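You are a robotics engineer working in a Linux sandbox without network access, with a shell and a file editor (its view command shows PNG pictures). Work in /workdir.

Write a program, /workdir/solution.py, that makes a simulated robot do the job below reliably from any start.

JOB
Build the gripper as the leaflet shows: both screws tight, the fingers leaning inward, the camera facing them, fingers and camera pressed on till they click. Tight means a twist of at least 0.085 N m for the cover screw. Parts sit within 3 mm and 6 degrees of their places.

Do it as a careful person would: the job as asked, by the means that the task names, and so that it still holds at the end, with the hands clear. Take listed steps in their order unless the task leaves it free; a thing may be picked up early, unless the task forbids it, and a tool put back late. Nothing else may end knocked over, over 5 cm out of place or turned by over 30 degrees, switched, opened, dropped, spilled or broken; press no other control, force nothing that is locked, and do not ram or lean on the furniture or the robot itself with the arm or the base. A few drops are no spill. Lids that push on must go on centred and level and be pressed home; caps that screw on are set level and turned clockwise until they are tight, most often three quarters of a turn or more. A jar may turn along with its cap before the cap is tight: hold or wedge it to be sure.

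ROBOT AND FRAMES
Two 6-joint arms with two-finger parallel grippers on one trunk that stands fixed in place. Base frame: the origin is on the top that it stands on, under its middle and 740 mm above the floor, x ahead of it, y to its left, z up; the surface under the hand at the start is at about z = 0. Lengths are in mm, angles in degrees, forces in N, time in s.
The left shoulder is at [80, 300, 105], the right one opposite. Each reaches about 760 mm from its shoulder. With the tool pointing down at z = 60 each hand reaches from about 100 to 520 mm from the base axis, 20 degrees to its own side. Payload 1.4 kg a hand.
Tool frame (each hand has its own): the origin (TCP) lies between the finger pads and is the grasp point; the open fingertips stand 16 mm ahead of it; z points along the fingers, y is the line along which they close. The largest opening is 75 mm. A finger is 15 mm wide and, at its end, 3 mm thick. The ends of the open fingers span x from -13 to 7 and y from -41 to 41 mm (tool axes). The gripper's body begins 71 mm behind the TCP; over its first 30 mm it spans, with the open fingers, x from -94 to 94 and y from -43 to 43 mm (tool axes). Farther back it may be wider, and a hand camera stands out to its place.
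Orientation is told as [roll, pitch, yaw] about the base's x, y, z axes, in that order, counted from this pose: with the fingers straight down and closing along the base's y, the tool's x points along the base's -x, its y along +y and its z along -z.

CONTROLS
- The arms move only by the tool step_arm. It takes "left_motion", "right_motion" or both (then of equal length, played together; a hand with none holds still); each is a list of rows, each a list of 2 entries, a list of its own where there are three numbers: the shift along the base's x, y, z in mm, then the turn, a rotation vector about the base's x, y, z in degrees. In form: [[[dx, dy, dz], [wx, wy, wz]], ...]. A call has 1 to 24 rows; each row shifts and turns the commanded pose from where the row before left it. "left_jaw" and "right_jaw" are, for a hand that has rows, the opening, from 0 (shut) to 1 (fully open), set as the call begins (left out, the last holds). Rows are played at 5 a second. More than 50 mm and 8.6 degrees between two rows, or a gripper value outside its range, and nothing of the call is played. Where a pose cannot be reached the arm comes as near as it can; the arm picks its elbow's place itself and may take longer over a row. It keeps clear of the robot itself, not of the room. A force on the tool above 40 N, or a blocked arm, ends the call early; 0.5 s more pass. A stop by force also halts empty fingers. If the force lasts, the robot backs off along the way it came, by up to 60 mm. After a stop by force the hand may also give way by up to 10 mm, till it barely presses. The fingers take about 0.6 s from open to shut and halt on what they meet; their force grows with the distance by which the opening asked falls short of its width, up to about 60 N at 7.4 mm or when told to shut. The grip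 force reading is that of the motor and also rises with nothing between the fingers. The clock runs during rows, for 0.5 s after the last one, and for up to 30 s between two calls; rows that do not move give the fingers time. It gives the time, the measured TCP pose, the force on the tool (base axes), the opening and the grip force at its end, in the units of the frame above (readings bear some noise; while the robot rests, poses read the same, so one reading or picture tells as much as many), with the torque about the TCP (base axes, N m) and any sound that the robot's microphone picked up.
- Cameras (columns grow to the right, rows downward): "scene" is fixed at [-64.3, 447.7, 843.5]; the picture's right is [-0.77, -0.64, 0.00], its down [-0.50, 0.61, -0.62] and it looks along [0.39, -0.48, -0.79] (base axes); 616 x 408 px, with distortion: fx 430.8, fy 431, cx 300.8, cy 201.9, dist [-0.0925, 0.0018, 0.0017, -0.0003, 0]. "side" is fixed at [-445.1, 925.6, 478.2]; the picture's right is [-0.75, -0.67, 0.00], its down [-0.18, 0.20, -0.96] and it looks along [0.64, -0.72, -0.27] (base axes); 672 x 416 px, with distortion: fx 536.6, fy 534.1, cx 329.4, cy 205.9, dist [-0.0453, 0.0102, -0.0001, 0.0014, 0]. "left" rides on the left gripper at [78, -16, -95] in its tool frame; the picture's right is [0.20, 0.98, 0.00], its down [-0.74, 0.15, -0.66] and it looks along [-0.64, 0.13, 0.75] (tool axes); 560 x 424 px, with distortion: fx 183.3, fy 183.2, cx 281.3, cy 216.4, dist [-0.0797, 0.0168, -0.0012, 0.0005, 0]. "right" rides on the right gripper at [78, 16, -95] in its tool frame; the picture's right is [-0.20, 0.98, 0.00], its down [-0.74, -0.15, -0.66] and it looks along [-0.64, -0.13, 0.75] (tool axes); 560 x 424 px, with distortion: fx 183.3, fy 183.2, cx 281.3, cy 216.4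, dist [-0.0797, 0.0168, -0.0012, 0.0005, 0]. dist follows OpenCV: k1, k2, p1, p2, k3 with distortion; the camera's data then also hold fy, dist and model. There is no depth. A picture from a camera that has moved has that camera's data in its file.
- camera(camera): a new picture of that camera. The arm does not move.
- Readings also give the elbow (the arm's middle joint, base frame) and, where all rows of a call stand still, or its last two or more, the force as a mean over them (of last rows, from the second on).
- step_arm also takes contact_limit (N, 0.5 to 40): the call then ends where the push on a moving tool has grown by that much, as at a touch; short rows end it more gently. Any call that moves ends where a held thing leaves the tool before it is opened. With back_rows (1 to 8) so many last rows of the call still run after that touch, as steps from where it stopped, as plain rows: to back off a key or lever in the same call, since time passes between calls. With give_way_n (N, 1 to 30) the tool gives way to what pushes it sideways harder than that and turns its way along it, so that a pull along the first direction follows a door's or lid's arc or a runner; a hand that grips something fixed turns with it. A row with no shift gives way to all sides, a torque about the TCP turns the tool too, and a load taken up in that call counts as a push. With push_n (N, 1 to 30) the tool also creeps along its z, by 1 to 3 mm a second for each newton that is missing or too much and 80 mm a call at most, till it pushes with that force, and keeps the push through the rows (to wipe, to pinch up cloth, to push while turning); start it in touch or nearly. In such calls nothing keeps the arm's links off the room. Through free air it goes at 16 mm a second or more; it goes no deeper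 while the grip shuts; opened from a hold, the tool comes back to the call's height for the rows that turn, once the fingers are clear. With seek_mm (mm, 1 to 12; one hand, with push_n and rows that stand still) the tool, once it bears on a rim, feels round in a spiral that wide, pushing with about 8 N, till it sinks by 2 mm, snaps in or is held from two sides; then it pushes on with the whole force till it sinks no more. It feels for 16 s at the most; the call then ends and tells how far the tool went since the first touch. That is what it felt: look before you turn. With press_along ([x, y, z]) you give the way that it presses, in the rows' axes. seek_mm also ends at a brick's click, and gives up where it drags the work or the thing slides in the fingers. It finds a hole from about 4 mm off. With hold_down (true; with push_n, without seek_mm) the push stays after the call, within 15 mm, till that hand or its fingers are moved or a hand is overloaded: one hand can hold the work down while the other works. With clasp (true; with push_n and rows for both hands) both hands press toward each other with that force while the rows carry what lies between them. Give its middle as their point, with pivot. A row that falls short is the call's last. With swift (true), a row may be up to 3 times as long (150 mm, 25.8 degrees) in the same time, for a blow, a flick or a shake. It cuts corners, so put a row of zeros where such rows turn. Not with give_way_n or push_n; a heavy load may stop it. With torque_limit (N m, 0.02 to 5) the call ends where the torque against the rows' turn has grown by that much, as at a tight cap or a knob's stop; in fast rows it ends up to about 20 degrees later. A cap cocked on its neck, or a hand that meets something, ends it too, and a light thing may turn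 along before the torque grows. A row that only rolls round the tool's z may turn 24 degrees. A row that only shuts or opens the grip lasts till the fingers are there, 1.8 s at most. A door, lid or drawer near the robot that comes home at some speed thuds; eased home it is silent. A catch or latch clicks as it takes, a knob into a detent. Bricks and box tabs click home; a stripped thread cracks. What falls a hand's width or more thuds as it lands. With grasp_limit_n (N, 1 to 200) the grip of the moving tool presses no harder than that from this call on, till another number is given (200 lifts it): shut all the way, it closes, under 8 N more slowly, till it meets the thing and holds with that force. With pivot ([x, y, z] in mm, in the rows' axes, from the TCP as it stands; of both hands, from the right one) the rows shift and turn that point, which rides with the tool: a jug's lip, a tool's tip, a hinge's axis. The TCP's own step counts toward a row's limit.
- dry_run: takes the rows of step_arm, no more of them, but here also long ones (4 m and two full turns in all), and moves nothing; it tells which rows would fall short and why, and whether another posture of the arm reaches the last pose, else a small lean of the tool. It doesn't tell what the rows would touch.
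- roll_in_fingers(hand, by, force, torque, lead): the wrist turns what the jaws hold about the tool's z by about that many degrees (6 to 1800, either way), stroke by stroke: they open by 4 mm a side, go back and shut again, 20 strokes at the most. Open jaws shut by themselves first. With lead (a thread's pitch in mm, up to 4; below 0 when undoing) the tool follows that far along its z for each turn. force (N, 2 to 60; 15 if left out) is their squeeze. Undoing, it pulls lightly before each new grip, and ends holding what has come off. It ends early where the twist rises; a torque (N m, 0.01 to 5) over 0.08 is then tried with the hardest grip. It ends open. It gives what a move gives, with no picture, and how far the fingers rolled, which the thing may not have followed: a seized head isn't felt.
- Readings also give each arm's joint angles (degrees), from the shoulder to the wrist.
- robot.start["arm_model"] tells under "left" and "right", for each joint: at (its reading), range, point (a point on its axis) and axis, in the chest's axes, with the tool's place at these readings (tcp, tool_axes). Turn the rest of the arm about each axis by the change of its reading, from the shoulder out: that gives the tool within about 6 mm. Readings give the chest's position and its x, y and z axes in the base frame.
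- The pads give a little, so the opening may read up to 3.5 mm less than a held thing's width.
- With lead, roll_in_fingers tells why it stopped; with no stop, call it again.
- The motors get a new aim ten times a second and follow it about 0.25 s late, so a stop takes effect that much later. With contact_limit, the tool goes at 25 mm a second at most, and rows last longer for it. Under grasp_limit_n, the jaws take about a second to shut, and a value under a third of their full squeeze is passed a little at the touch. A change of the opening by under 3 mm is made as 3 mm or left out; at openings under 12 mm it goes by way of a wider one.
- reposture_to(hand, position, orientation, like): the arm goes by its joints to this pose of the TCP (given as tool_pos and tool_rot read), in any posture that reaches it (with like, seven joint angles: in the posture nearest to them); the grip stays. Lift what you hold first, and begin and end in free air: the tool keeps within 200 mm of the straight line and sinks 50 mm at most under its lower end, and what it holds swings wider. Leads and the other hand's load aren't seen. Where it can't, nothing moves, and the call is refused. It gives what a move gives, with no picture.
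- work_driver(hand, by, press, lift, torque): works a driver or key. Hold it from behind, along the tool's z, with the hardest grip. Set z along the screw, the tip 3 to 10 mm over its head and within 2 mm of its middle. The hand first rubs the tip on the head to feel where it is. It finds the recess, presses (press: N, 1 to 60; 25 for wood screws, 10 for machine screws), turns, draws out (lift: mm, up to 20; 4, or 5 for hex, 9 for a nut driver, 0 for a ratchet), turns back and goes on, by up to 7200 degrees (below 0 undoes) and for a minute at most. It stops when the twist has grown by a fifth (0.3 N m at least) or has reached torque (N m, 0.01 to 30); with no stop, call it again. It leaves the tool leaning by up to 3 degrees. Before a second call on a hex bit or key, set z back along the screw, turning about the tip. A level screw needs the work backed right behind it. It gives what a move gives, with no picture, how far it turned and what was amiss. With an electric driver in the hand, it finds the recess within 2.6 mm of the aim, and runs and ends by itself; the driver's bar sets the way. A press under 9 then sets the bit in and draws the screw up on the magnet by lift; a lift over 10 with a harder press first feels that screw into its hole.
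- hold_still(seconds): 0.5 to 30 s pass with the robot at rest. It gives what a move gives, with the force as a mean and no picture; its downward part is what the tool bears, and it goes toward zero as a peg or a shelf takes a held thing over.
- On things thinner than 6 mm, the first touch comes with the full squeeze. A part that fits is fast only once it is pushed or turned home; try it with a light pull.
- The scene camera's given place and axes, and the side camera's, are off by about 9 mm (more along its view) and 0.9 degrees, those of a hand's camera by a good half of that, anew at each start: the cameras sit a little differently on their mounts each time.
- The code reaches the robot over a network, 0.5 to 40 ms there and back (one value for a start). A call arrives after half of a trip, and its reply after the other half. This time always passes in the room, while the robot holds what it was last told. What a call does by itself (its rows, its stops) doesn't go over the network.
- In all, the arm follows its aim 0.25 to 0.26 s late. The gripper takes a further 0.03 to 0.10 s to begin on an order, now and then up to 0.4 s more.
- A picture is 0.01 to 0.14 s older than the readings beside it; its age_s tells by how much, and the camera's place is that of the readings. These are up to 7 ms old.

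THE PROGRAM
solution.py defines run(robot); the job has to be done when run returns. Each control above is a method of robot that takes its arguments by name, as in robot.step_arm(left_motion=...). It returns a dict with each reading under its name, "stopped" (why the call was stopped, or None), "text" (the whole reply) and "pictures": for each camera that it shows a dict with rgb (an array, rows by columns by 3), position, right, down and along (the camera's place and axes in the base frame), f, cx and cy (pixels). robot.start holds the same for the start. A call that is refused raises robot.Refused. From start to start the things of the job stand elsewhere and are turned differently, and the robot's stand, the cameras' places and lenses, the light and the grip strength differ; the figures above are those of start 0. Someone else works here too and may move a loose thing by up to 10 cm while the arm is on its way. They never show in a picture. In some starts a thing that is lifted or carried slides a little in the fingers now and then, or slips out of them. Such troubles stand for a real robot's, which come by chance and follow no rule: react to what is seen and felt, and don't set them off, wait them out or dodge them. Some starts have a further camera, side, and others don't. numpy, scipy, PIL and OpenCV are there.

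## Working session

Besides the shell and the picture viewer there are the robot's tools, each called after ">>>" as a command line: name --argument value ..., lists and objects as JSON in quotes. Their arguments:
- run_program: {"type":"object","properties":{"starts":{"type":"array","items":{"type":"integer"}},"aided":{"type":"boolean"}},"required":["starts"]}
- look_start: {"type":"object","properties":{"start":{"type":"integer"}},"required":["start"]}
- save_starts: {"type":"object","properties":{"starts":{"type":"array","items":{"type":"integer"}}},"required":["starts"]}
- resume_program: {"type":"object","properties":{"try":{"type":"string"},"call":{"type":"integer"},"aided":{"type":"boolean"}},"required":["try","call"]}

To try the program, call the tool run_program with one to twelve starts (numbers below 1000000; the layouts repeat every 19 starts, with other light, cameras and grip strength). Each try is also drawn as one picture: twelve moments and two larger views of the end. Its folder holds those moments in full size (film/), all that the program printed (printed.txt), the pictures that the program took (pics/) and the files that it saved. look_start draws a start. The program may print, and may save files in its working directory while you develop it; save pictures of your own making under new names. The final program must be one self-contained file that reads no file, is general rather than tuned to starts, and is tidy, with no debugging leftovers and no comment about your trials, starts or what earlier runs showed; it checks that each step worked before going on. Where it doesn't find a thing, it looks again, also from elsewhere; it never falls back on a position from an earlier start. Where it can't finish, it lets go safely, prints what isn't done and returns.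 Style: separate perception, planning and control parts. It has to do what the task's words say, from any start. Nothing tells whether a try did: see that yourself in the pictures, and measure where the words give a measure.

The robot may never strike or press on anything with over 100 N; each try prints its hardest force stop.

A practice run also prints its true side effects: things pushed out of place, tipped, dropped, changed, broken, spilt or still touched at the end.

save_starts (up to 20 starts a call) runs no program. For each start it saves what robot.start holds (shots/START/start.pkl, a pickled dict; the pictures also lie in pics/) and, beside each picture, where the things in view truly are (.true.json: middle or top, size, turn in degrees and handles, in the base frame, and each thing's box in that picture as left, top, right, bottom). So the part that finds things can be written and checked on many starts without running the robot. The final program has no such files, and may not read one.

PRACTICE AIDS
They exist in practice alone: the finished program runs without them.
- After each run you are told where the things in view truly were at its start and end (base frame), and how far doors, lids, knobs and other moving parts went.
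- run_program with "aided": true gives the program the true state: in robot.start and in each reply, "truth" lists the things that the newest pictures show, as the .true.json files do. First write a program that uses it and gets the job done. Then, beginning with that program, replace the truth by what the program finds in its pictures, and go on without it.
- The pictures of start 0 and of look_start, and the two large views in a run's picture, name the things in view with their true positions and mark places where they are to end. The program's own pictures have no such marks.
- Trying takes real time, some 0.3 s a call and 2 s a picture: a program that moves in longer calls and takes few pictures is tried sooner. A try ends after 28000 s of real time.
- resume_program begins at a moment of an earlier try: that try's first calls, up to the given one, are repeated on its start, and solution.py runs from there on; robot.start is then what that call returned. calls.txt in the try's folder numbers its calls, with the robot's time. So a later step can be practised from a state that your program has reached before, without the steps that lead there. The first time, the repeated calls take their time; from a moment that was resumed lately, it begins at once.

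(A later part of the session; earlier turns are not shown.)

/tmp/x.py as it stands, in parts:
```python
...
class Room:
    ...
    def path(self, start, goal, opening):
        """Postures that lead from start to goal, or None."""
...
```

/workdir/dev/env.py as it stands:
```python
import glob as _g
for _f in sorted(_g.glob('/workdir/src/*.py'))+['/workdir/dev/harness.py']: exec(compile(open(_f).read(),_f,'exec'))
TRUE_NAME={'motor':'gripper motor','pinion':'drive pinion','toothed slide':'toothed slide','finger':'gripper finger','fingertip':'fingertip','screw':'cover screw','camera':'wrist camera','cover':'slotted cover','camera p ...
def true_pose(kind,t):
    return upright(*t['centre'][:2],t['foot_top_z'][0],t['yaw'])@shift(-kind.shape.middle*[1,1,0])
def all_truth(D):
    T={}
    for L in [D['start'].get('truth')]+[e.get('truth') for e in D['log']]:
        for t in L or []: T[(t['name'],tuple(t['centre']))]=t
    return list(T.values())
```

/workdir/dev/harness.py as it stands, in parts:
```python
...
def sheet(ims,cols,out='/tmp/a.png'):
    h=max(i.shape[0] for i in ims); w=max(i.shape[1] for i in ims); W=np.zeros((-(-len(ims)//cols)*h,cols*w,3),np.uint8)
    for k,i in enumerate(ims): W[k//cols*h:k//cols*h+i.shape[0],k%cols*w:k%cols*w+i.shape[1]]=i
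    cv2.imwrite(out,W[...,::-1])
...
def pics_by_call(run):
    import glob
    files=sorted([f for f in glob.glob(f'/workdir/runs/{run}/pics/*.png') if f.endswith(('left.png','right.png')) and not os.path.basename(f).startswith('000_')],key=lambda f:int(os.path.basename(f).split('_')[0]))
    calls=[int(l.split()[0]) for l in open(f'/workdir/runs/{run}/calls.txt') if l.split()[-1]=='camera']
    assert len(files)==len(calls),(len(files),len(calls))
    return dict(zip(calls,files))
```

View /tmp/b.png

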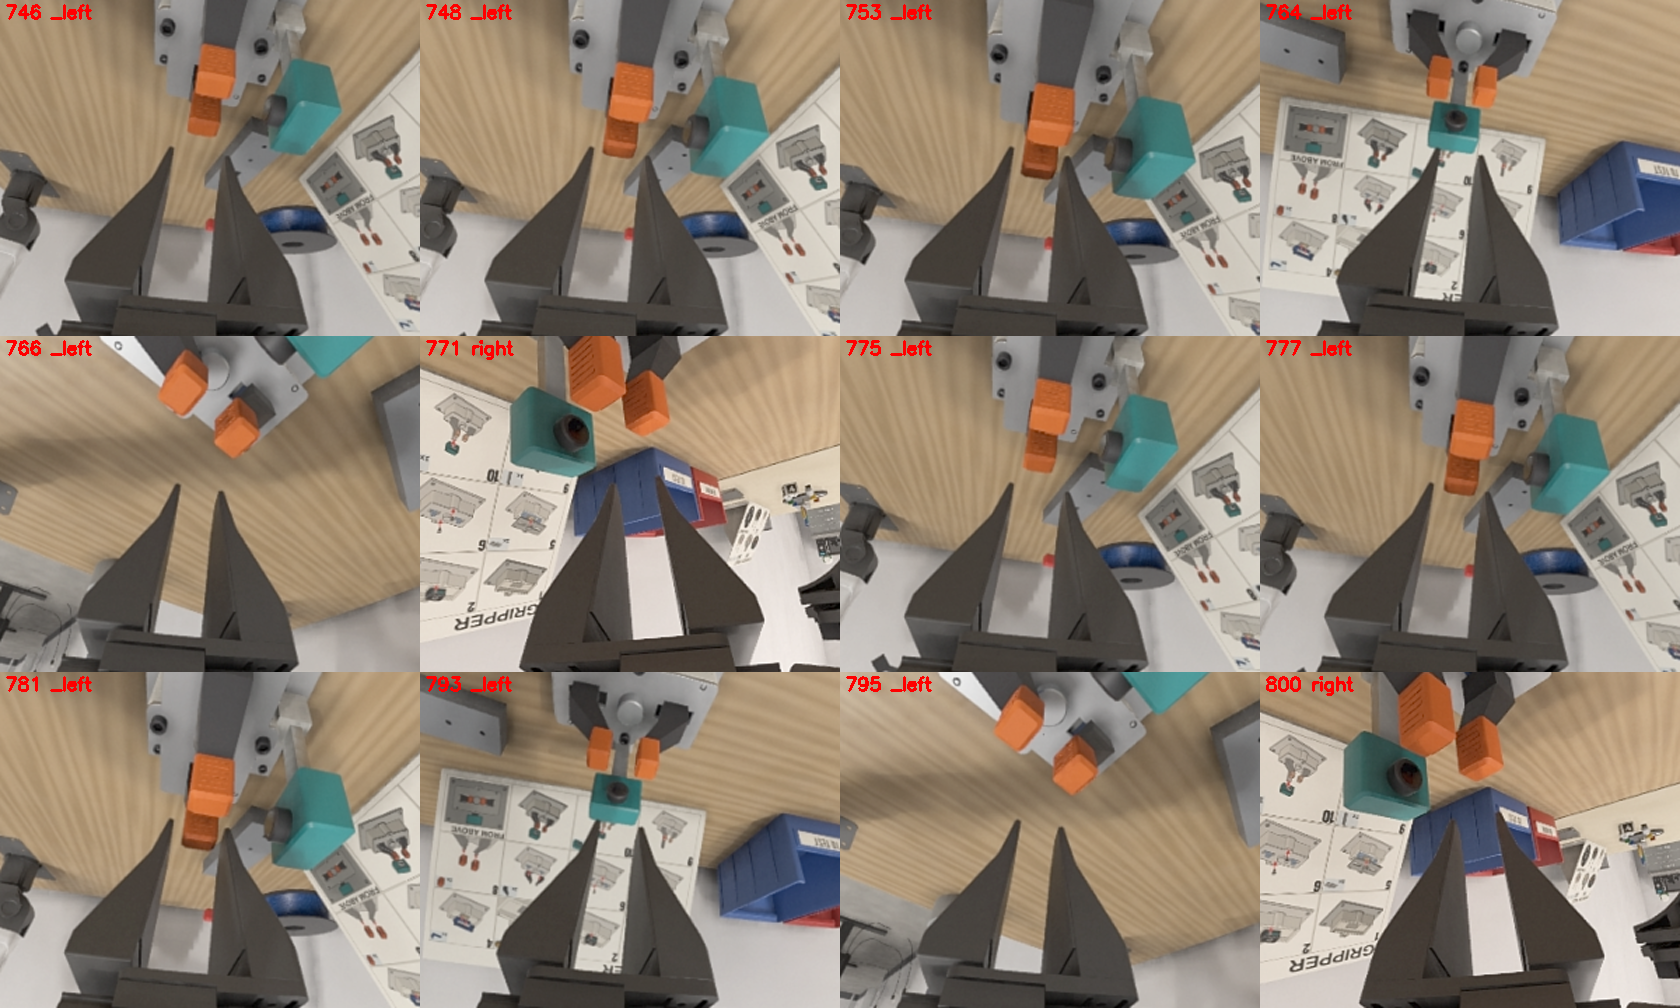

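View /tmp/a.png

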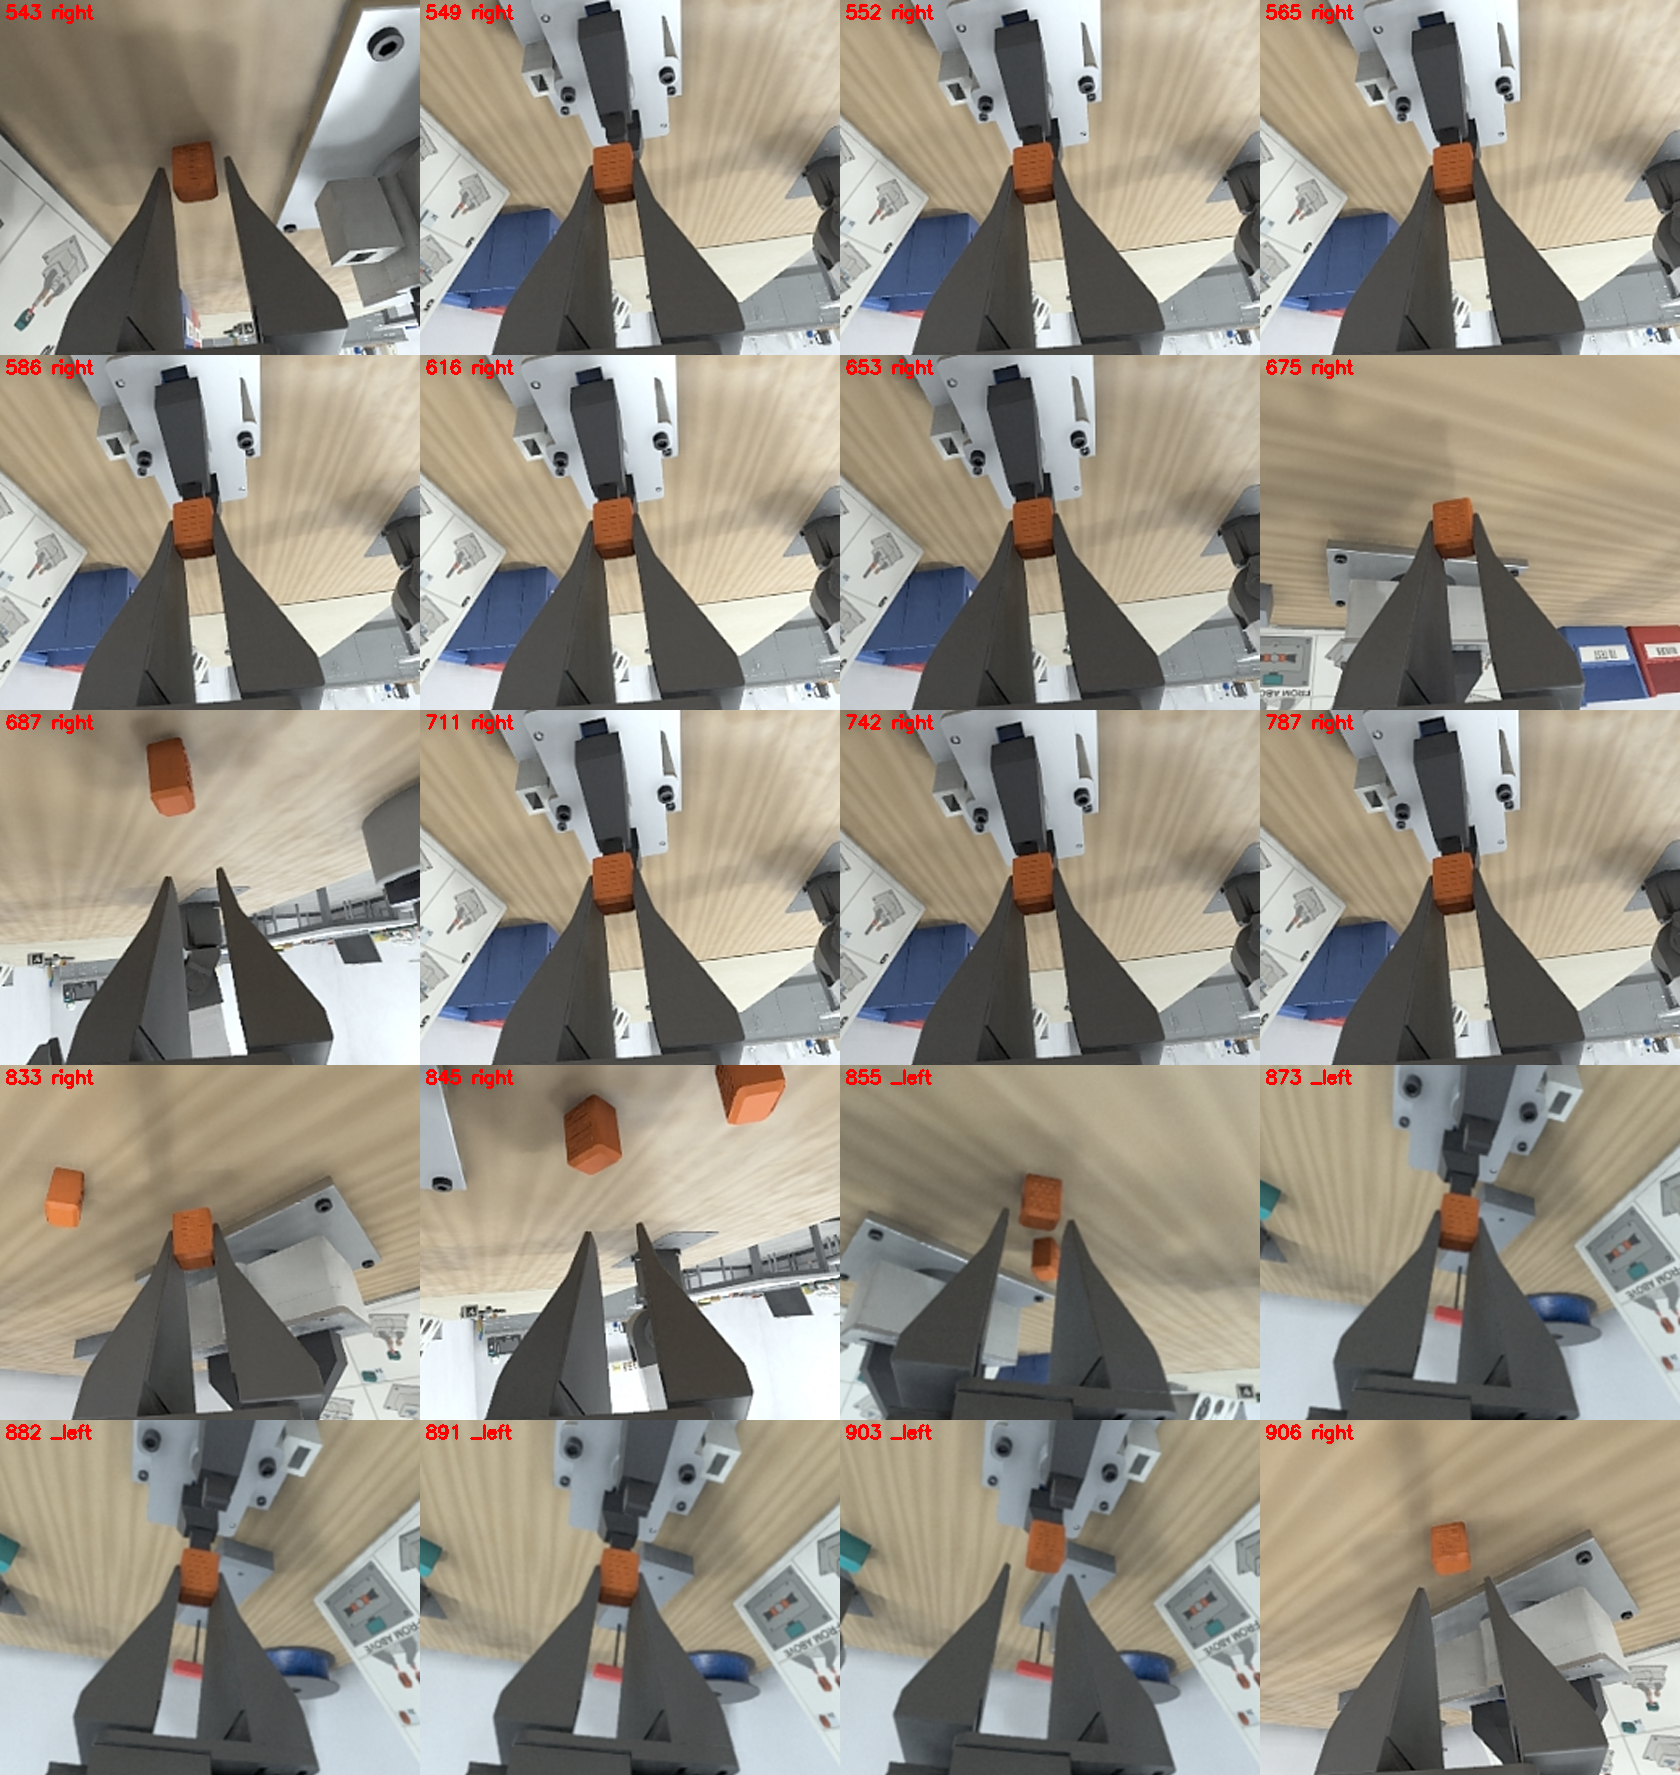

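>>> run_program --starts '[212,213,214,215,216]'

```text
start 212: the program ran to its end; ended at 1422 s after 880 calls; force stops 0; side effects: none; picture: runs/052_start212/film.png
truly, at the start (base frame, mm): gripper motor middle [249.0, 414.0, 19.0], turned -113.0 degrees; drive pinion middle [290.0, 217.0, 5.0], turned 26.0 degrees; toothed slide middle [233.0, 87.0, 14.0], turned 12.0 degrees; toothed slide middle [367.0, 253.0, 14.0], turned 103.0 degrees; slotted cover middle [465.0, 215.0, 8.0], turned -92.0 degrees; fingertip middle [308.0, 48.0, 12.0], turned 179.0 degrees; fingertip middle [379.0, -150.0, 12.0], turned -171.0 degrees; camera post middle [481.0, -234.0, 47.0], turned -93.0 degrees; cover screw middle [508.0, 259.0, 9.0], turned 104.0 degrees; cover screw middle [350.0, -296.0, 9.0], turned 83.0 degrees; gripper finger middle [212.0, 166.0, 30.0], turned 117.0 degrees; gripper finger middle [335.0, -81.0, 30.0], turned 128.0 degrees; wrist camera middle [508.0, -14.0, 17.0], turned 66.0 degrees; t-handle hex key middle [478.0, -281.0, 57.0], turned -93.0 degrees; tool holder middle [481.0, -219.0, 13.0], turned -93.0 degrees; filament spool middle [665.0, -400.0, 31.0], turned -71.0 degrees
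truly, at the end (base frame, mm): gripper motor middle [380.0, 70.0, 43.0], turned -90.0 degrees; drive pinion middle [380.0, 71.0, 57.0], turned -1.0 degrees; toothed slide middle [372.0, 58.0, 66.0], turned -90.0 degrees; toothed slide middle [387.0, 84.0, 66.0], turned 89.0 degrees; slotted cover middle [380.0, 70.0, 71.0], turned 90.0 degrees; fingertip middle [380.0, 88.0, 125.0], turned 89.0 degrees; fingertip middle [380.0, 54.0, 125.0], turned 90.0 degrees; camera post middle [433.0, 70.0, 75.0], turned -90.0 degrees; cover screw middle [412.0, 70.0, 64.0], turned -26.0 degrees; cover screw middle [348.0, 70.0, 64.0], turned -44.0 degrees; gripper finger middle [380.0, 100.0, 98.0], turned 89.0 degrees; gripper finger middle [380.0, 42.0, 98.0], turned -90.0 degrees; wrist camera middle [429.0, 70.0, 124.0], turned -90.0 degrees; t-handle hex key middle [478.0, -281.0, 57.0], turned -93.0 degrees; tool holder middle [481.0, -219.0, 13.0], turned -93.0 degrees; filament spool middle [665.0, -400.0, 31.0], turned -71.0 degrees
Done: fit the motor.
Done: fit the pinion.
Done: fit the first slide.
Done: fit the second slide.
Done: fit the cover.
Done: fit the first screw.
Done: tighten the first screw.
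Done: fit the second screw.
Done: tighten the second screw.
Done: fit the first finger.
Done: fit the second finger.
Done: fit the first fingertip.
Done: fit the second fingertip.
Done: fit the camera post.
Done: fit the camera.
Done: centre the slides.
The gripper is built.

start 213: the program ran to its end; ended at 1542 s after 868 calls; force stops 0; side effects: none; picture: runs/052_start213/film.png
truly, at the start (base frame, mm): gripper motor middle [497.0, -56.0, 19.0], turned 82.0 degrees; drive pinion middle [265.0, 85.0, 5.0], turned 139.0 degrees; toothed slide middle [426.0, 137.0, 14.0], turned -96.0 degrees; toothed slide middle [147.0, 226.0, 14.0], turned -68.0 degrees; slotted cover middle [405.0, 260.0, 8.0], turned -21.0 degrees; fingertip middle [240.0, 218.0, 12.0], turned -121.0 degrees; fingertip middle [243.0, -221.0, 12.0], turned 67.0 degrees; camera post middle [398.0, -206.0, 47.0], turned -101.0 degrees; cover screw middle [292.0, -38.0, 9.0], turned 134.0 degrees; cover screw middle [375.0, -74.0, 9.0], turned 177.0 degrees; gripper finger middle [298.0, 155.0, 30.0], turned 72.0 degrees; gripper finger middle [505.0, -119.0, 30.0], turned 49.0 degrees; wrist camera middle [187.0, -264.0, 17.0], turned 33.0 degrees; t-handle hex key middle [390.0, -254.0, 57.0], turned -101.0 degrees; tool holder middle [400.0, -191.0, 13.0], turned -101.0 degrees; parts bin middle [655.0, 370.0, 63.0], turned -90.0 degrees
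truly, at the end (base frame, mm): gripper motor middle [380.0, 20.0, 43.0], turned 91.0 degrees; drive pinion middle [380.0, 20.0, 57.0], turned 92.0 degrees; toothed slide middle [372.0, 7.0, 66.0], turned -90.0 degrees; toothed slide middle [388.0, 34.0, 66.0], turned 90.0 degrees; slotted cover middle [380.0, 20.0, 71.0], turned -90.0 degrees; fingertip middle [380.0, 38.0, 125.0], turned -90.0 degrees; fingertip middle [380.0, 4.0, 125.0], turned 90.0 degrees; camera post middle [433.0, 20.0, 75.0], turned -90.0 degrees; cover screw middle [412.0, 20.0, 64.0], turned 6.0 degrees; cover screw middle [348.0, 20.0, 64.0], turned -172.0 degrees; gripper finger middle [380.0, -9.0, 98.0], turned -90.0 degrees; gripper finger middle [380.0, 50.0, 98.0], turned 90.0 degrees; wrist camera middle [429.0, 20.0, 124.0], turned -91.0 degrees; t-handle hex key middle [390.0, -254.0, 57.0], turned -101.0 degrees; tool holder middle [401.0, -192.0, 13.0], turned -101.0 degrees; parts bin middle [655.0, 370.0, 63.0], turned -90.0 degrees
Done: fit the motor.
Done: fit the pinion.
Done: fit the first slide.
Done: fit the second slide.
Done: fit the cover.
Done: fit the first screw.
Done: tighten the first screw.
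Done: fit the second screw.
Done: tighten the second screw.
Done: fit the first finger.
Done: fit the second finger.
Done: fit the first fingertip.
Done: fit the second fingertip.
Done: fit the camera post.
Done: fit the camera.
Done: centre the slides.
The gripper is built.

start 214: the program ran to its end; ended at 1382 s after 798 calls; force stops 0; side effects: none; picture: runs/052_start214/film.png
truly, at the start (base frame, mm): gripper motor middle [513.0, 58.0, 19.0], turned -103.0 degrees; drive pinion middle [516.0, 225.0, 5.0], turned 94.0 degrees; toothed slide middle [207.0, 246.0, 14.0], turned -34.0 degrees; toothed slide middle [466.0, 228.0, 14.0], turned -83.0 degrees; slotted cover middle [458.0, 448.0, 8.0], turned 86.0 degrees; fingertip middle [547.0, -190.0, 12.0], turned -90.0 degrees; fingertip middle [298.0, -24.0, 12.0], turned 150.0 degrees; camera post middle [438.0, -99.0, 47.0], turned -88.0 degrees; cover screw middle [255.0, -34.0, 9.0], turned 178.0 degrees; cover screw middle [522.0, 158.0, 9.0], turned 130.0 degrees; gripper finger middle [191.0, 4.0, 30.0], turned -113.0 degrees; gripper finger middle [281.0, -192.0, 30.0], turned 98.0 degrees; wrist camera middle [401.0, -229.0, 17.0], turned -139.0 degrees; t-handle hex key middle [440.0, -146.0, 57.0], turned -88.0 degrees; tool holder middle [438.0, -84.0, 13.0], turned -88.0 degrees; filament spool middle [665.0, -350.0, 31.0], turned -71.0 degrees
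truly, at the end (base frame, mm): gripper motor middle [380.0, 120.0, 43.0], turned -90.0 degrees; drive pinion middle [380.0, 120.0, 57.0], turned -1.0 degrees; toothed slide middle [372.0, 106.0, 66.0], turned -90.0 degrees; toothed slide middle [388.0, 132.0, 66.0], turned 89.0 degrees; slotted cover middle [380.0, 120.0, 71.0], turned -90.0 degrees; fingertip middle [380.0, 136.0, 125.0], turned -91.0 degrees; fingertip middle [380.0, 102.0, 125.0], turned -90.0 degrees; camera post middle [433.0, 120.0, 75.0], turned -90.0 degrees; cover screw middle [348.0, 120.0, 64.0], turned 42.0 degrees; cover screw middle [412.0, 120.0, 64.0], turned -7.0 degrees; gripper finger middle [380.0, 90.0, 98.0], turned -90.0 degrees; gripper finger middle [380.0, 148.0, 98.0], turned 89.0 degrees; wrist camera middle [429.0, 120.0, 124.0], turned -89.0 degrees; t-handle hex key middle [440.0, -146.0, 57.0], turned -88.0 degrees; tool holder middle [438.0, -84.0, 13.0], turned -88.0 degrees; filament spool middle [665.0, -350.0, 31.0], turned -71.0 degrees
Done: fit the motor.
Done: fit the pinion.
Done: fit the first slide.
Done: fit the second slide.
Done: fit the cover.
Done: fit the first screw.
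Done: tighten the first screw.
Done: fit the second screw.
Done: tighten the second screw.
Done: fit the first finger.
Done: fit the second finger.
Done: fit the first fingertip.
Done: fit the second fingertip.
Done: fit the camera post.
Done: fit the camera.
Done: centre the slides.
The gripper is built.

start 215: the program ran to its end; ended at 1483 s after 842 calls; force stops 0; side effects: none; picture: runs/052_start215/film.png
truly, at the start (base frame, mm): gripper motor middle [322.0, 78.0, 19.0], turned -133.0 degrees; drive pinion middle [323.0, 359.0, 5.0], turned 151.0 degrees; toothed slide middle [189.0, 211.0, 14.0], turned 141.0 degrees; toothed slide middle [274.0, 431.0, 14.0], turned -11.0 degrees; slotted cover middle [351.0, 216.0, 8.0], turned 76.0 degrees; fingertip middle [179.0, -257.0, 12.0], turned -5.0 degrees; fingertip middle [233.0, -141.0, 12.0], turned 83.0 degrees; camera post middle [359.0, -148.0, 47.0], turned -99.0 degrees; cover screw middle [207.0, -9.0, 17.0], turned 75.0 degrees; cover screw middle [156.0, 43.0, 9.0], turned 152.0 degrees; gripper finger middle [106.0, -79.0, 30.0], turned 27.0 degrees; gripper finger middle [-42.0, -155.0, 30.0], turned -156.0 degrees; wrist camera middle [191.0, -78.0, 17.0], turned -101.0 degrees; t-handle hex key middle [352.0, -195.0, 57.0], turned -99.0 degrees; filament spool middle [515.0, -400.0, 31.0], turned -71.0 degrees; parts bin middle [505.0, 420.0, 63.0], turned -90.0 degrees
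truly, at the end (base frame, mm): drive pinion middle [230.0, 69.0, 57.0], turned 90.0 degrees; toothed slide middle [222.0, 56.0, 66.0], turned -90.0 degrees; toothed slide middle [238.0, 82.0, 66.0], turned 90.0 degrees; slotted cover middle [230.0, 70.0, 71.0], turned -90.0 degrees; fingertip middle [230.0, 86.0, 125.0], turned 90.0 degrees; fingertip middle [230.0, 52.0, 125.0], turned 90.0 degrees; camera post middle [283.0, 70.0, 75.0], turned -90.0 degrees; cover screw middle [198.0, 70.0, 64.0], turned -37.0 degrees; cover screw middle [262.0, 70.0, 64.0], turned 10.0 degrees; gripper finger middle [230.0, 98.0, 98.0], turned 90.0 degrees; gripper finger middle [230.0, 40.0, 98.0], turned -90.0 degrees; wrist camera middle [279.0, 70.0, 124.0], turned -90.0 degrees; t-handle hex key middle [352.0, -195.0, 57.0], turned -99.0 degrees; filament spool middle [515.0, -400.0, 31.0], turned -71.0 degrees; tool holder middle [362.0, -133.0, 13.0], turned -99.0 degrees; parts bin middle [512.0, 422.0, 63.0], turned -93.0 degrees
Done: fit the motor.
Done: fit the pinion.
Trying to fit the first slide: the left arm fell short: stopped in row 7 (left hand): the held thing left the tool; the commanded pose is now the measured one.
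The toothed slide has slipped out of the fingers.
Done: fit the first slide.
Done: fit the second slide.
Done: fit the cover.
Done: fit the first screw.
Done: tighten the first screw.
Done: fit the second screw.
Done: tighten the second screw.
Done: fit the first finger.
Done: fit the second finger.
Done: fit the first fingertip.
Done: fit the second fingertip.
Done: fit the camera post.
Done: fit the camera.
Done: centre the slides.
The gripper is built.

start 216: the program ran to its end; ended at 1622 s after 950 calls; force stops 0; side effects: none; picture: runs/052_start216/film.png
truly, at the start (base frame, mm): gripper motor middle [303.0, -83.0, 19.0], turned -129.0 degrees; drive pinion middle [452.0, 331.0, 5.0], turned -118.0 degrees; toothed slide middle [180.0, 22.0, 14.0], turned -115.0 degrees; toothed slide middle [239.0, 220.0, 14.0], turned 11.0 degrees; slotted cover middle [442.0, 221.0, 8.0], turned -76.0 degrees; fingertip middle [375.0, -161.0, 12.0], turned 94.0 degrees; fingertip middle [374.0, -199.0, 12.0], turned -107.0 degrees; camera post middle [506.0, -164.0, 47.0], turned -72.0 degrees; cover screw middle [444.0, -74.0, 9.0], turned -38.0 degrees; cover screw middle [472.0, -18.0, 9.0], turned -109.0 degrees; gripper finger middle [239.0, -143.0, 30.0], turned 82.0 degrees; gripper finger middle [486.0, 92.0, 30.0], turned 120.0 degrees; wrist camera middle [501.0, -286.0, 17.0], turned 93.0 degrees; t-handle hex key middle [521.0, -209.0, 57.0], turned -72.0 degrees; tool holder middle [502.0, -150.0, 13.0], turned -72.0 degrees; parts bin middle [655.0, 370.0, 63.0], turned -90.0 degrees
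truly, at the end (base frame, mm): gripper motor middle [380.0, 20.0, 43.0], turned 90.0 degrees; drive pinion middle [380.0, 19.0, 57.0], turned -90.0 degrees; toothed slide middle [388.0, 32.0, 66.0], turned 90.0 degrees; toothed slide middle [372.0, 6.0, 66.0], turned -90.0 degrees; slotted cover middle [380.0, 20.0, 71.0], turned -90.0 degrees; fingertip middle [381.0, 36.0, 125.0], turned 91.0 degrees; fingertip middle [380.0, 2.0, 125.0], turned -90.0 degrees; camera post middle [433.0, 20.0, 75.0], turned -90.0 degrees; cover screw middle [348.0, 20.0, 64.0], turned 179.0 degrees; cover screw middle [412.0, 20.0, 64.0], turned 104.0 degrees; gripper finger middle [380.0, 48.0, 98.0], turned 90.0 degrees; gripper finger middle [380.0, -10.0, 98.0], turned -90.0 degrees; wrist camera middle [429.0, 20.0, 124.0], turned -90.0 degrees; t-handle hex key middle [521.0, -210.0, 57.0], turned -73.0 degrees; tool holder middle [503.0, -150.0, 13.0], turned -73.0 degrees; parts bin middle [655.0, 370.0, 63.0], turned -90.0 degrees
Trying to fit the motor: it does not go home.
Done: fit the motor.
Done: fit the pinion.
Trying to fit the first slide: it is not where it was.
Done: fit the first slide.
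Done: fit the second slide.
Done: fit the cover.
Done: fit the first screw.
Done: tighten the first screw.
Done: fit the second screw.
Done: tighten the second screw.
Done: fit the first finger.
Done: fit the second finger.
Done: fit the first fingertip.
Done: fit the second fingertip.
Done: fit the camera post.
Done: fit the camera.
Done: centre the slides.
The gripper is built.
```

View /workdir/runs/052_start215/film.png

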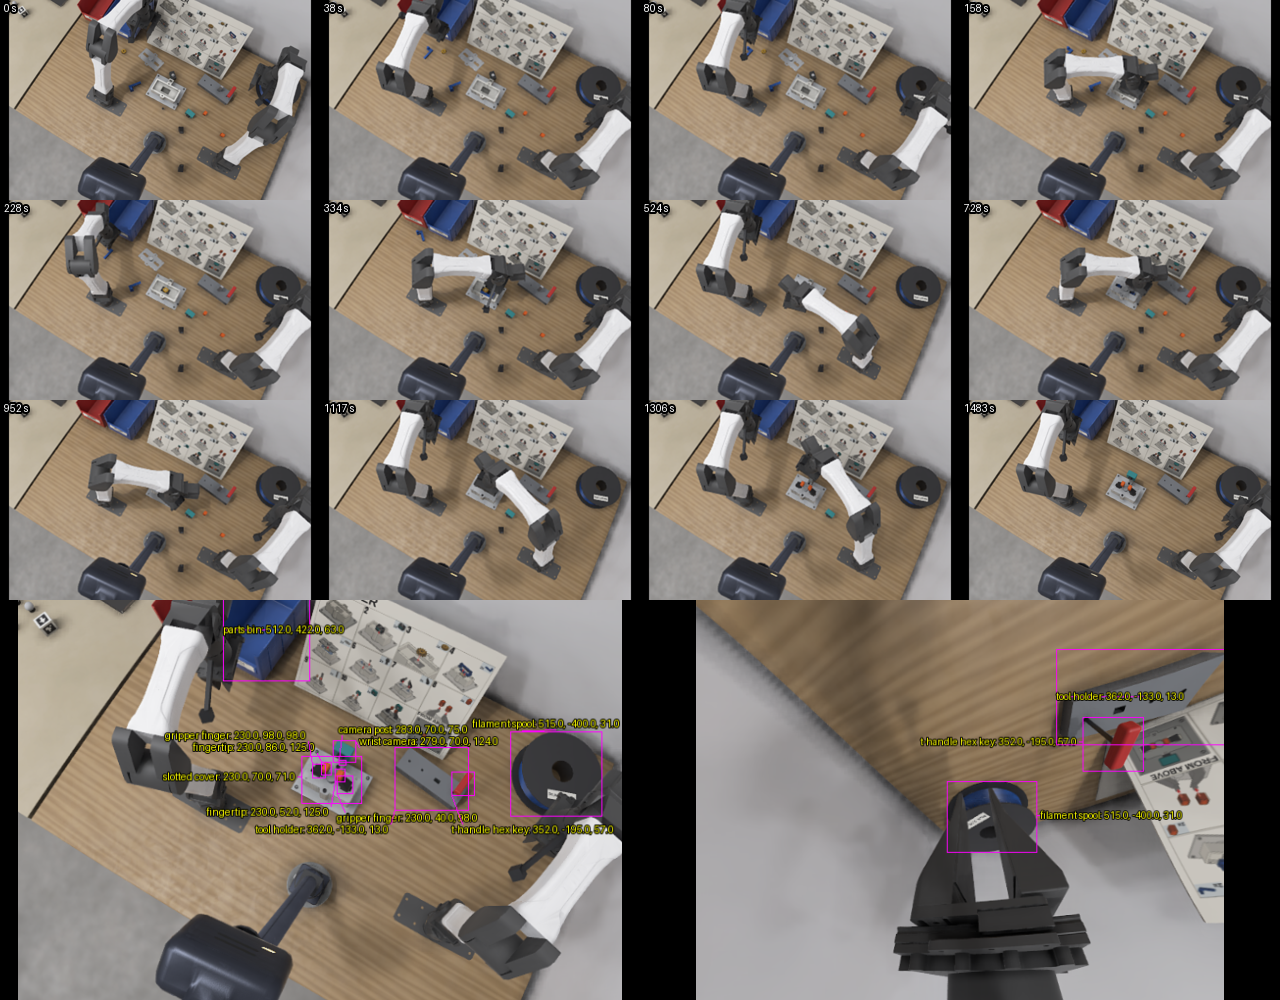

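```bash
cd /workdir/dev && python - <<'E'
from env import *
ims=[]
for run in ['051_start%d'%s for s in range(207,212)]+['052_start%d'%s for s in range(212,217)]:
    P=pics_by_call(run); cs=sorted(P)[-3:]
    for c in cs[:2]:
        im=cv2.imread(P[c])[...,::-1].copy(); im=(255*(im/255)**.8).astype(np.uint8)
        im=cv2.resize(im[10:250,130:430],None,fx=1.35,fy=1.35,interpolation=cv2.INTER_CUBIC)
        cv2.putText(im,f"{run[-3:]} {c}",(5,18),0,.6,(255,0,0),2); ims.append(im)
sheet(ims,4)
E
cat /workdir/runs/052_start215/printed.txt | head; grep -h "^turned" /workdir/runs/050_*/log.txt | head
```

```text
Done: fit the motor.
Done: fit the pinion.
Trying to fit the first slide: the left arm fell short: stopped in row 7 (left hand): the held thing left the tool; the commanded pose is now the measured one.
The toothed slide has slipped out of the fingers.
Done: fit the first slide.
Done: fit the second slide.
Done: fit the cover.
Done: fit the first screw.
Done: tighten the first screw.
Done: fit the second screw.
turned left 24 2250.00 (0.22,0.39) ()
turned left 24 2242.50 (0.36,0.29) ()
turned left 24 2242.50 (0.29,0.40) ()
turned left 24 2265.00 (0.18,0.23) ()
```

View /tmp/a.png

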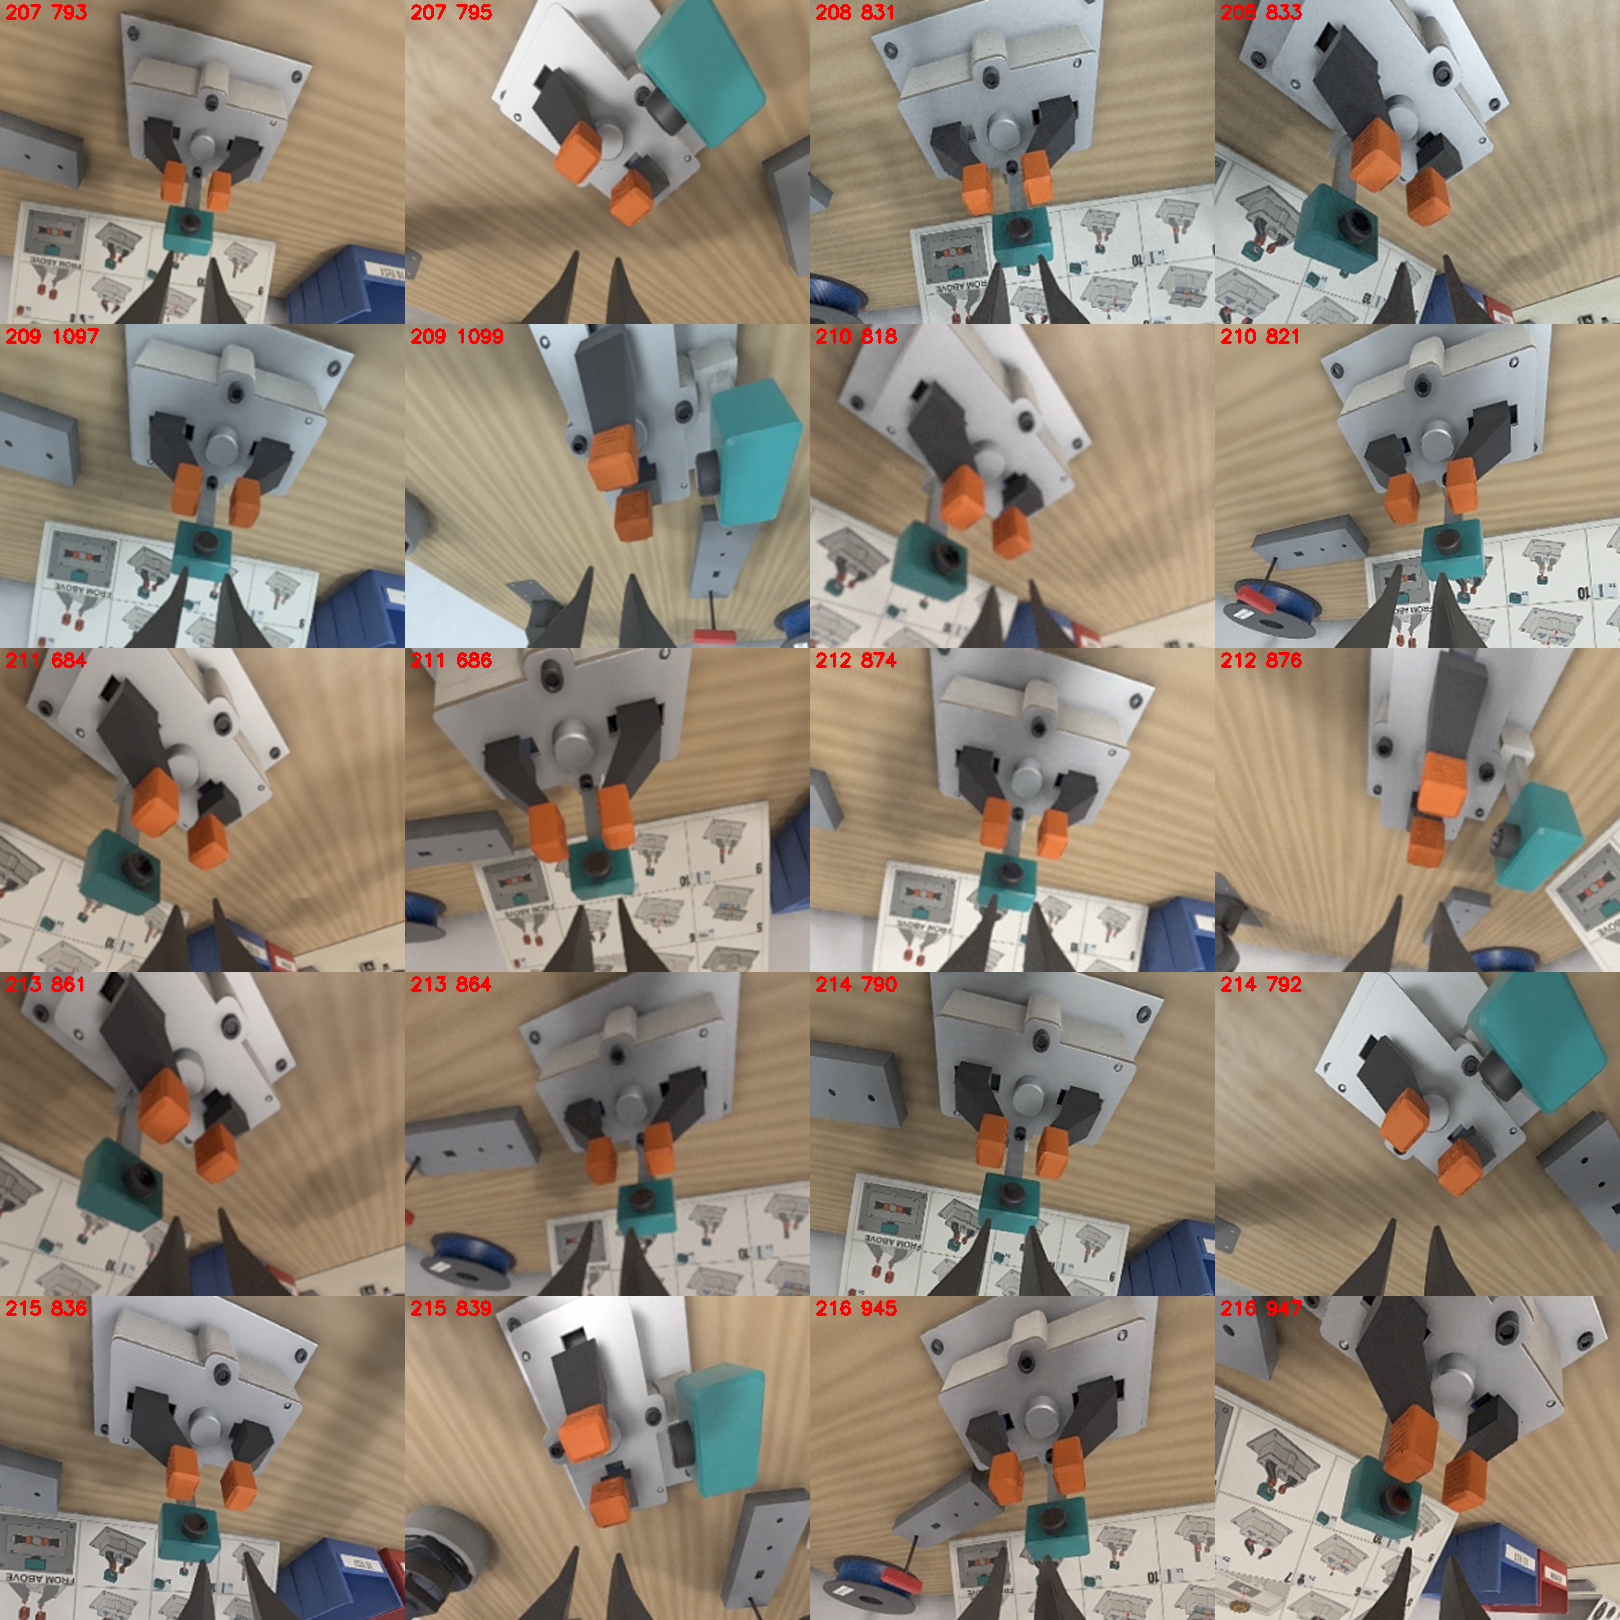

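```bash
cd /workdir/dev && python - <<'E'
from env import *
import glob
fs=sorted(glob.glob('/workdir/runs/052_start215/film/*.png')); ims=[]
for f in fs[:8]:
    im=cv2.imread(f)[...,::-1]; print(f, im.shape)
    im=cv2.resize(im[0:140,100:340].copy(),None,fx=1.75,fy=1.75,interpolation=cv2.INTER_CUBIC)
    cv2.putText(im,os.path.basename(f),(5,230),0,.6,(255,0,0),2); ims.append(im)
P=pics_by_call('052_start215'); T={int(l.split()[0]):l.split()[1] for l in open('/workdir/runs/052_start215/calls.txt')}
print([(c,T[c],P[c][-9:-4]) for c in sorted(P) if c<260])
sheet(ims,4)
E
grep -n "class Clutter" -A75 ../src/h_clutter.py
```

```text
/workdir/runs/052_start215/film/00_0s.png (400, 640, 3)
/workdir/runs/052_start215/film/01_38s.png (400, 640, 3)
/workdir/runs/052_start215/film/02_80s.png (400, 640, 3)
/workdir/runs/052_start215/film/03_158s.png (400, 640, 3)
/workdir/runs/052_start215/film/04_228s.png (400, 640, 3)
/workdir/runs/052_start215/film/05_334s.png (400, 640, 3)
/workdir/runs/052_start215/film/06_524s.png (400, 640, 3)
/workdir/runs/052_start215/film/07_728s.png (400, 640, 3)
[(6, '8.8', '_left'), (8, '12.6', '_left'), (11, '18.9', '_left'), (13, '22.1', '_left'), (15, '25.6', '_left'), (17, '31.0', '_left'), (19, '35.0', '_left'), (21, '37.8', '_left'), (23, '43.1', '_left'), (25, '45.5', '_left'), (28, '50.6', 'right'), (30, '54.4', 'right'), (33, '60.7', 'right'), (35, '63.9', 'right'), (37, '67.5', 'right'), (39, '72.8', 'right'), (41, '76.8', 'right'), (43, '79.6', 'right'), (45, '85.0', 'right'), (47, '87.4', 'right'), (50, '122.1', '_left'), (52, '123.8', '_left'), (59, '128.3', '_left'), (63, '134.5', '_left'), (66, '141.7', '_left'), (68, '142.6', '_left'), (73, '148.1', '_left'), (79, '157.8', '_left'), (82, '165.6', '_left'), (85, '171.8', '_left'), (87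, '177.3', '_left'), (89, '181.4', '_left'), (91, '190.3', '_left'), (93, '191.7', '_left'), (98, '195.0', '_left'), (102, '200.9', '_left'), (104, '204.8', '_left'), (106, '206.1', '_left'), (114, '219.2', '_left'), (116, '225.0', '_left'), (119, '227.2', '_left'), (123, '229.5', '_left'), (127, '235.4', '_left'), (134, '246.8', '_left'), (136, '252.1', '_left'), (139, '259.1', '_left'), (142, '265.5', '_left'), (144, '279.8', '_left'), (146, '283.2', '_left'), (148, '287.7', '_left'), (150, '291.1', '_left'), (153, '301.0', '_left'), (155, '302.5', '_left'), (158, '304.1', '_left'), (162, '310.0', '_left'), (165, '316.6', '_left'), (172, '321.2', '_left'), (180, '334.1', '_left'), (183, '343.7', '_left'), (186, '345.9', '_left'), (199, '355.5', '_left'), (203, '361.9', '_left'), (206, '371.2', '_left'), (213, '380.9', '_left'), (216, '389.2', '_left'), (218, '394.1', '_left'), (221, '400.8', '_left'), (225, '414.2', '_left'), (229, '429.6', '_left'), (232, '431.8', '_left'), (238, '435.6', '_left'), (242, '441.5', '_left'), (244, '444.9', '_left'), (246, '445.8', '_left'), (254, '458.7', '_left'), (257, '467.0', '_left'), (259, '468.5', '_left')]
3:class Clutter:
4-    """Whatever else stands about: the space through which no picture has shown the table."""
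5-    STEP, TOP = 10.0, 340.0
6-    CORNER = np.array([-250.0, -750.0, 0.0])
7-    SIZE = (110, 151, 50)
8-
9-    def __init__(self, scene):
10-        cells = self.CORNER + self.STEP * np.stack(np.indices(self.SIZE), -1)
11-        ground = cells[:, :, 0]
12-        beside = scene.boxes().gap(np.dstack([ground, np.full(ground.shape[:2], 30)])) < 0
13-        low = cells[:, :, :25].astype(np.float32)
14-        free = sum(self.seen_through(scene, picture, low, beside) for picture in scene.pictures) > 0.5
15-        height = np.where(free.any(2), self.STEP * free.argmax(2), self.TOP)
16-        for chain in scene.belief.chains.values():
17-            swept = norm(ground - chain.foot, axis=2) < 380
18-            height[swept] = np.minimum(height[swept], 130)
19-        height = ndimage.grey_opening(height, 2)
20-        height = np.minimum(height, self.leaning(scene, ground, height))
21-        self.height = np.where(ground[..., 0] > 350, ndimage.grey_closing(height, (1, 11)), height)
22-        self.distance = self.STEP * ndimage.distance_transform_edt(cells[..., 2] >= self.height[..., None])
23-
24-    @staticmethod
25-    def seen_through(scene, picture, cells, beside):
26-        """Which cells the picture shows against the table; beside known things, against those too."""
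27-        known = picture.silhouettes(scene.belief.things, 3)
28-        masks = np.dstack([picture.colour(WOOD), np.maximum(picture.colour(WOOD), cv2.dilate(known, np.ones((3, 3))))])
29-        masks = cv2.erode((cv2.blur(masks * picture.clear()[..., None], (3, 3)) > 0.5).astype(np.uint8), np.ones((3, 3)))
30-        points = apply(picture.view, cells)
31-        seen = sample(masks, picture.project(points))
32-        downward = inv(picture.view)[2, 3] - cells[..., 2] > 0.2 * norm(points, axis=-1)
33-        return np.where(beside[..., None], seen[..., 1], seen[..., 0]) * picture.shows(points) * downward
34-
35-    def leaning(self, scene, ground, height):
36-        """How high the leaflet can be, as it leans away from the robot; what is not pale may be upright."""
37-        pale = sample(colour_share(scene.pictures, PALE, 10), (ground[..., 1::-1] - TABLE[0, 0, ::-1]) / CELL)
38-        pale = ndimage.uniform_filter(pale, (3, 7))
39-        limit = np.full(height.shape, self.TOP)
40-        for row in range(1, len(limit) - 2):
41-            foot = (height[row - 1] < 20) & (pale[row + 2] > 0.5) & (ground[row, :, 0] > 350)
42-            limit[row] = np.where(foot, 2 * self.STEP, np.minimum(limit[row - 1] + 1.9 * self.STEP, self.TOP))
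43-        return ndimage.maximum_filter(limit * (height >= 20), (1, 3))
44-
45-    def gap(self, balls):
46-        places = (balls[..., :3].reshape(-1, 3) - self.CORNER) / self.STEP
47-        distance = ndimage.map_coordinates(self.distance, places.T, order=1, mode="nearest")
48-        return distance.reshape(balls.shape[:-1]) - balls[..., 3] - self.STEP
```

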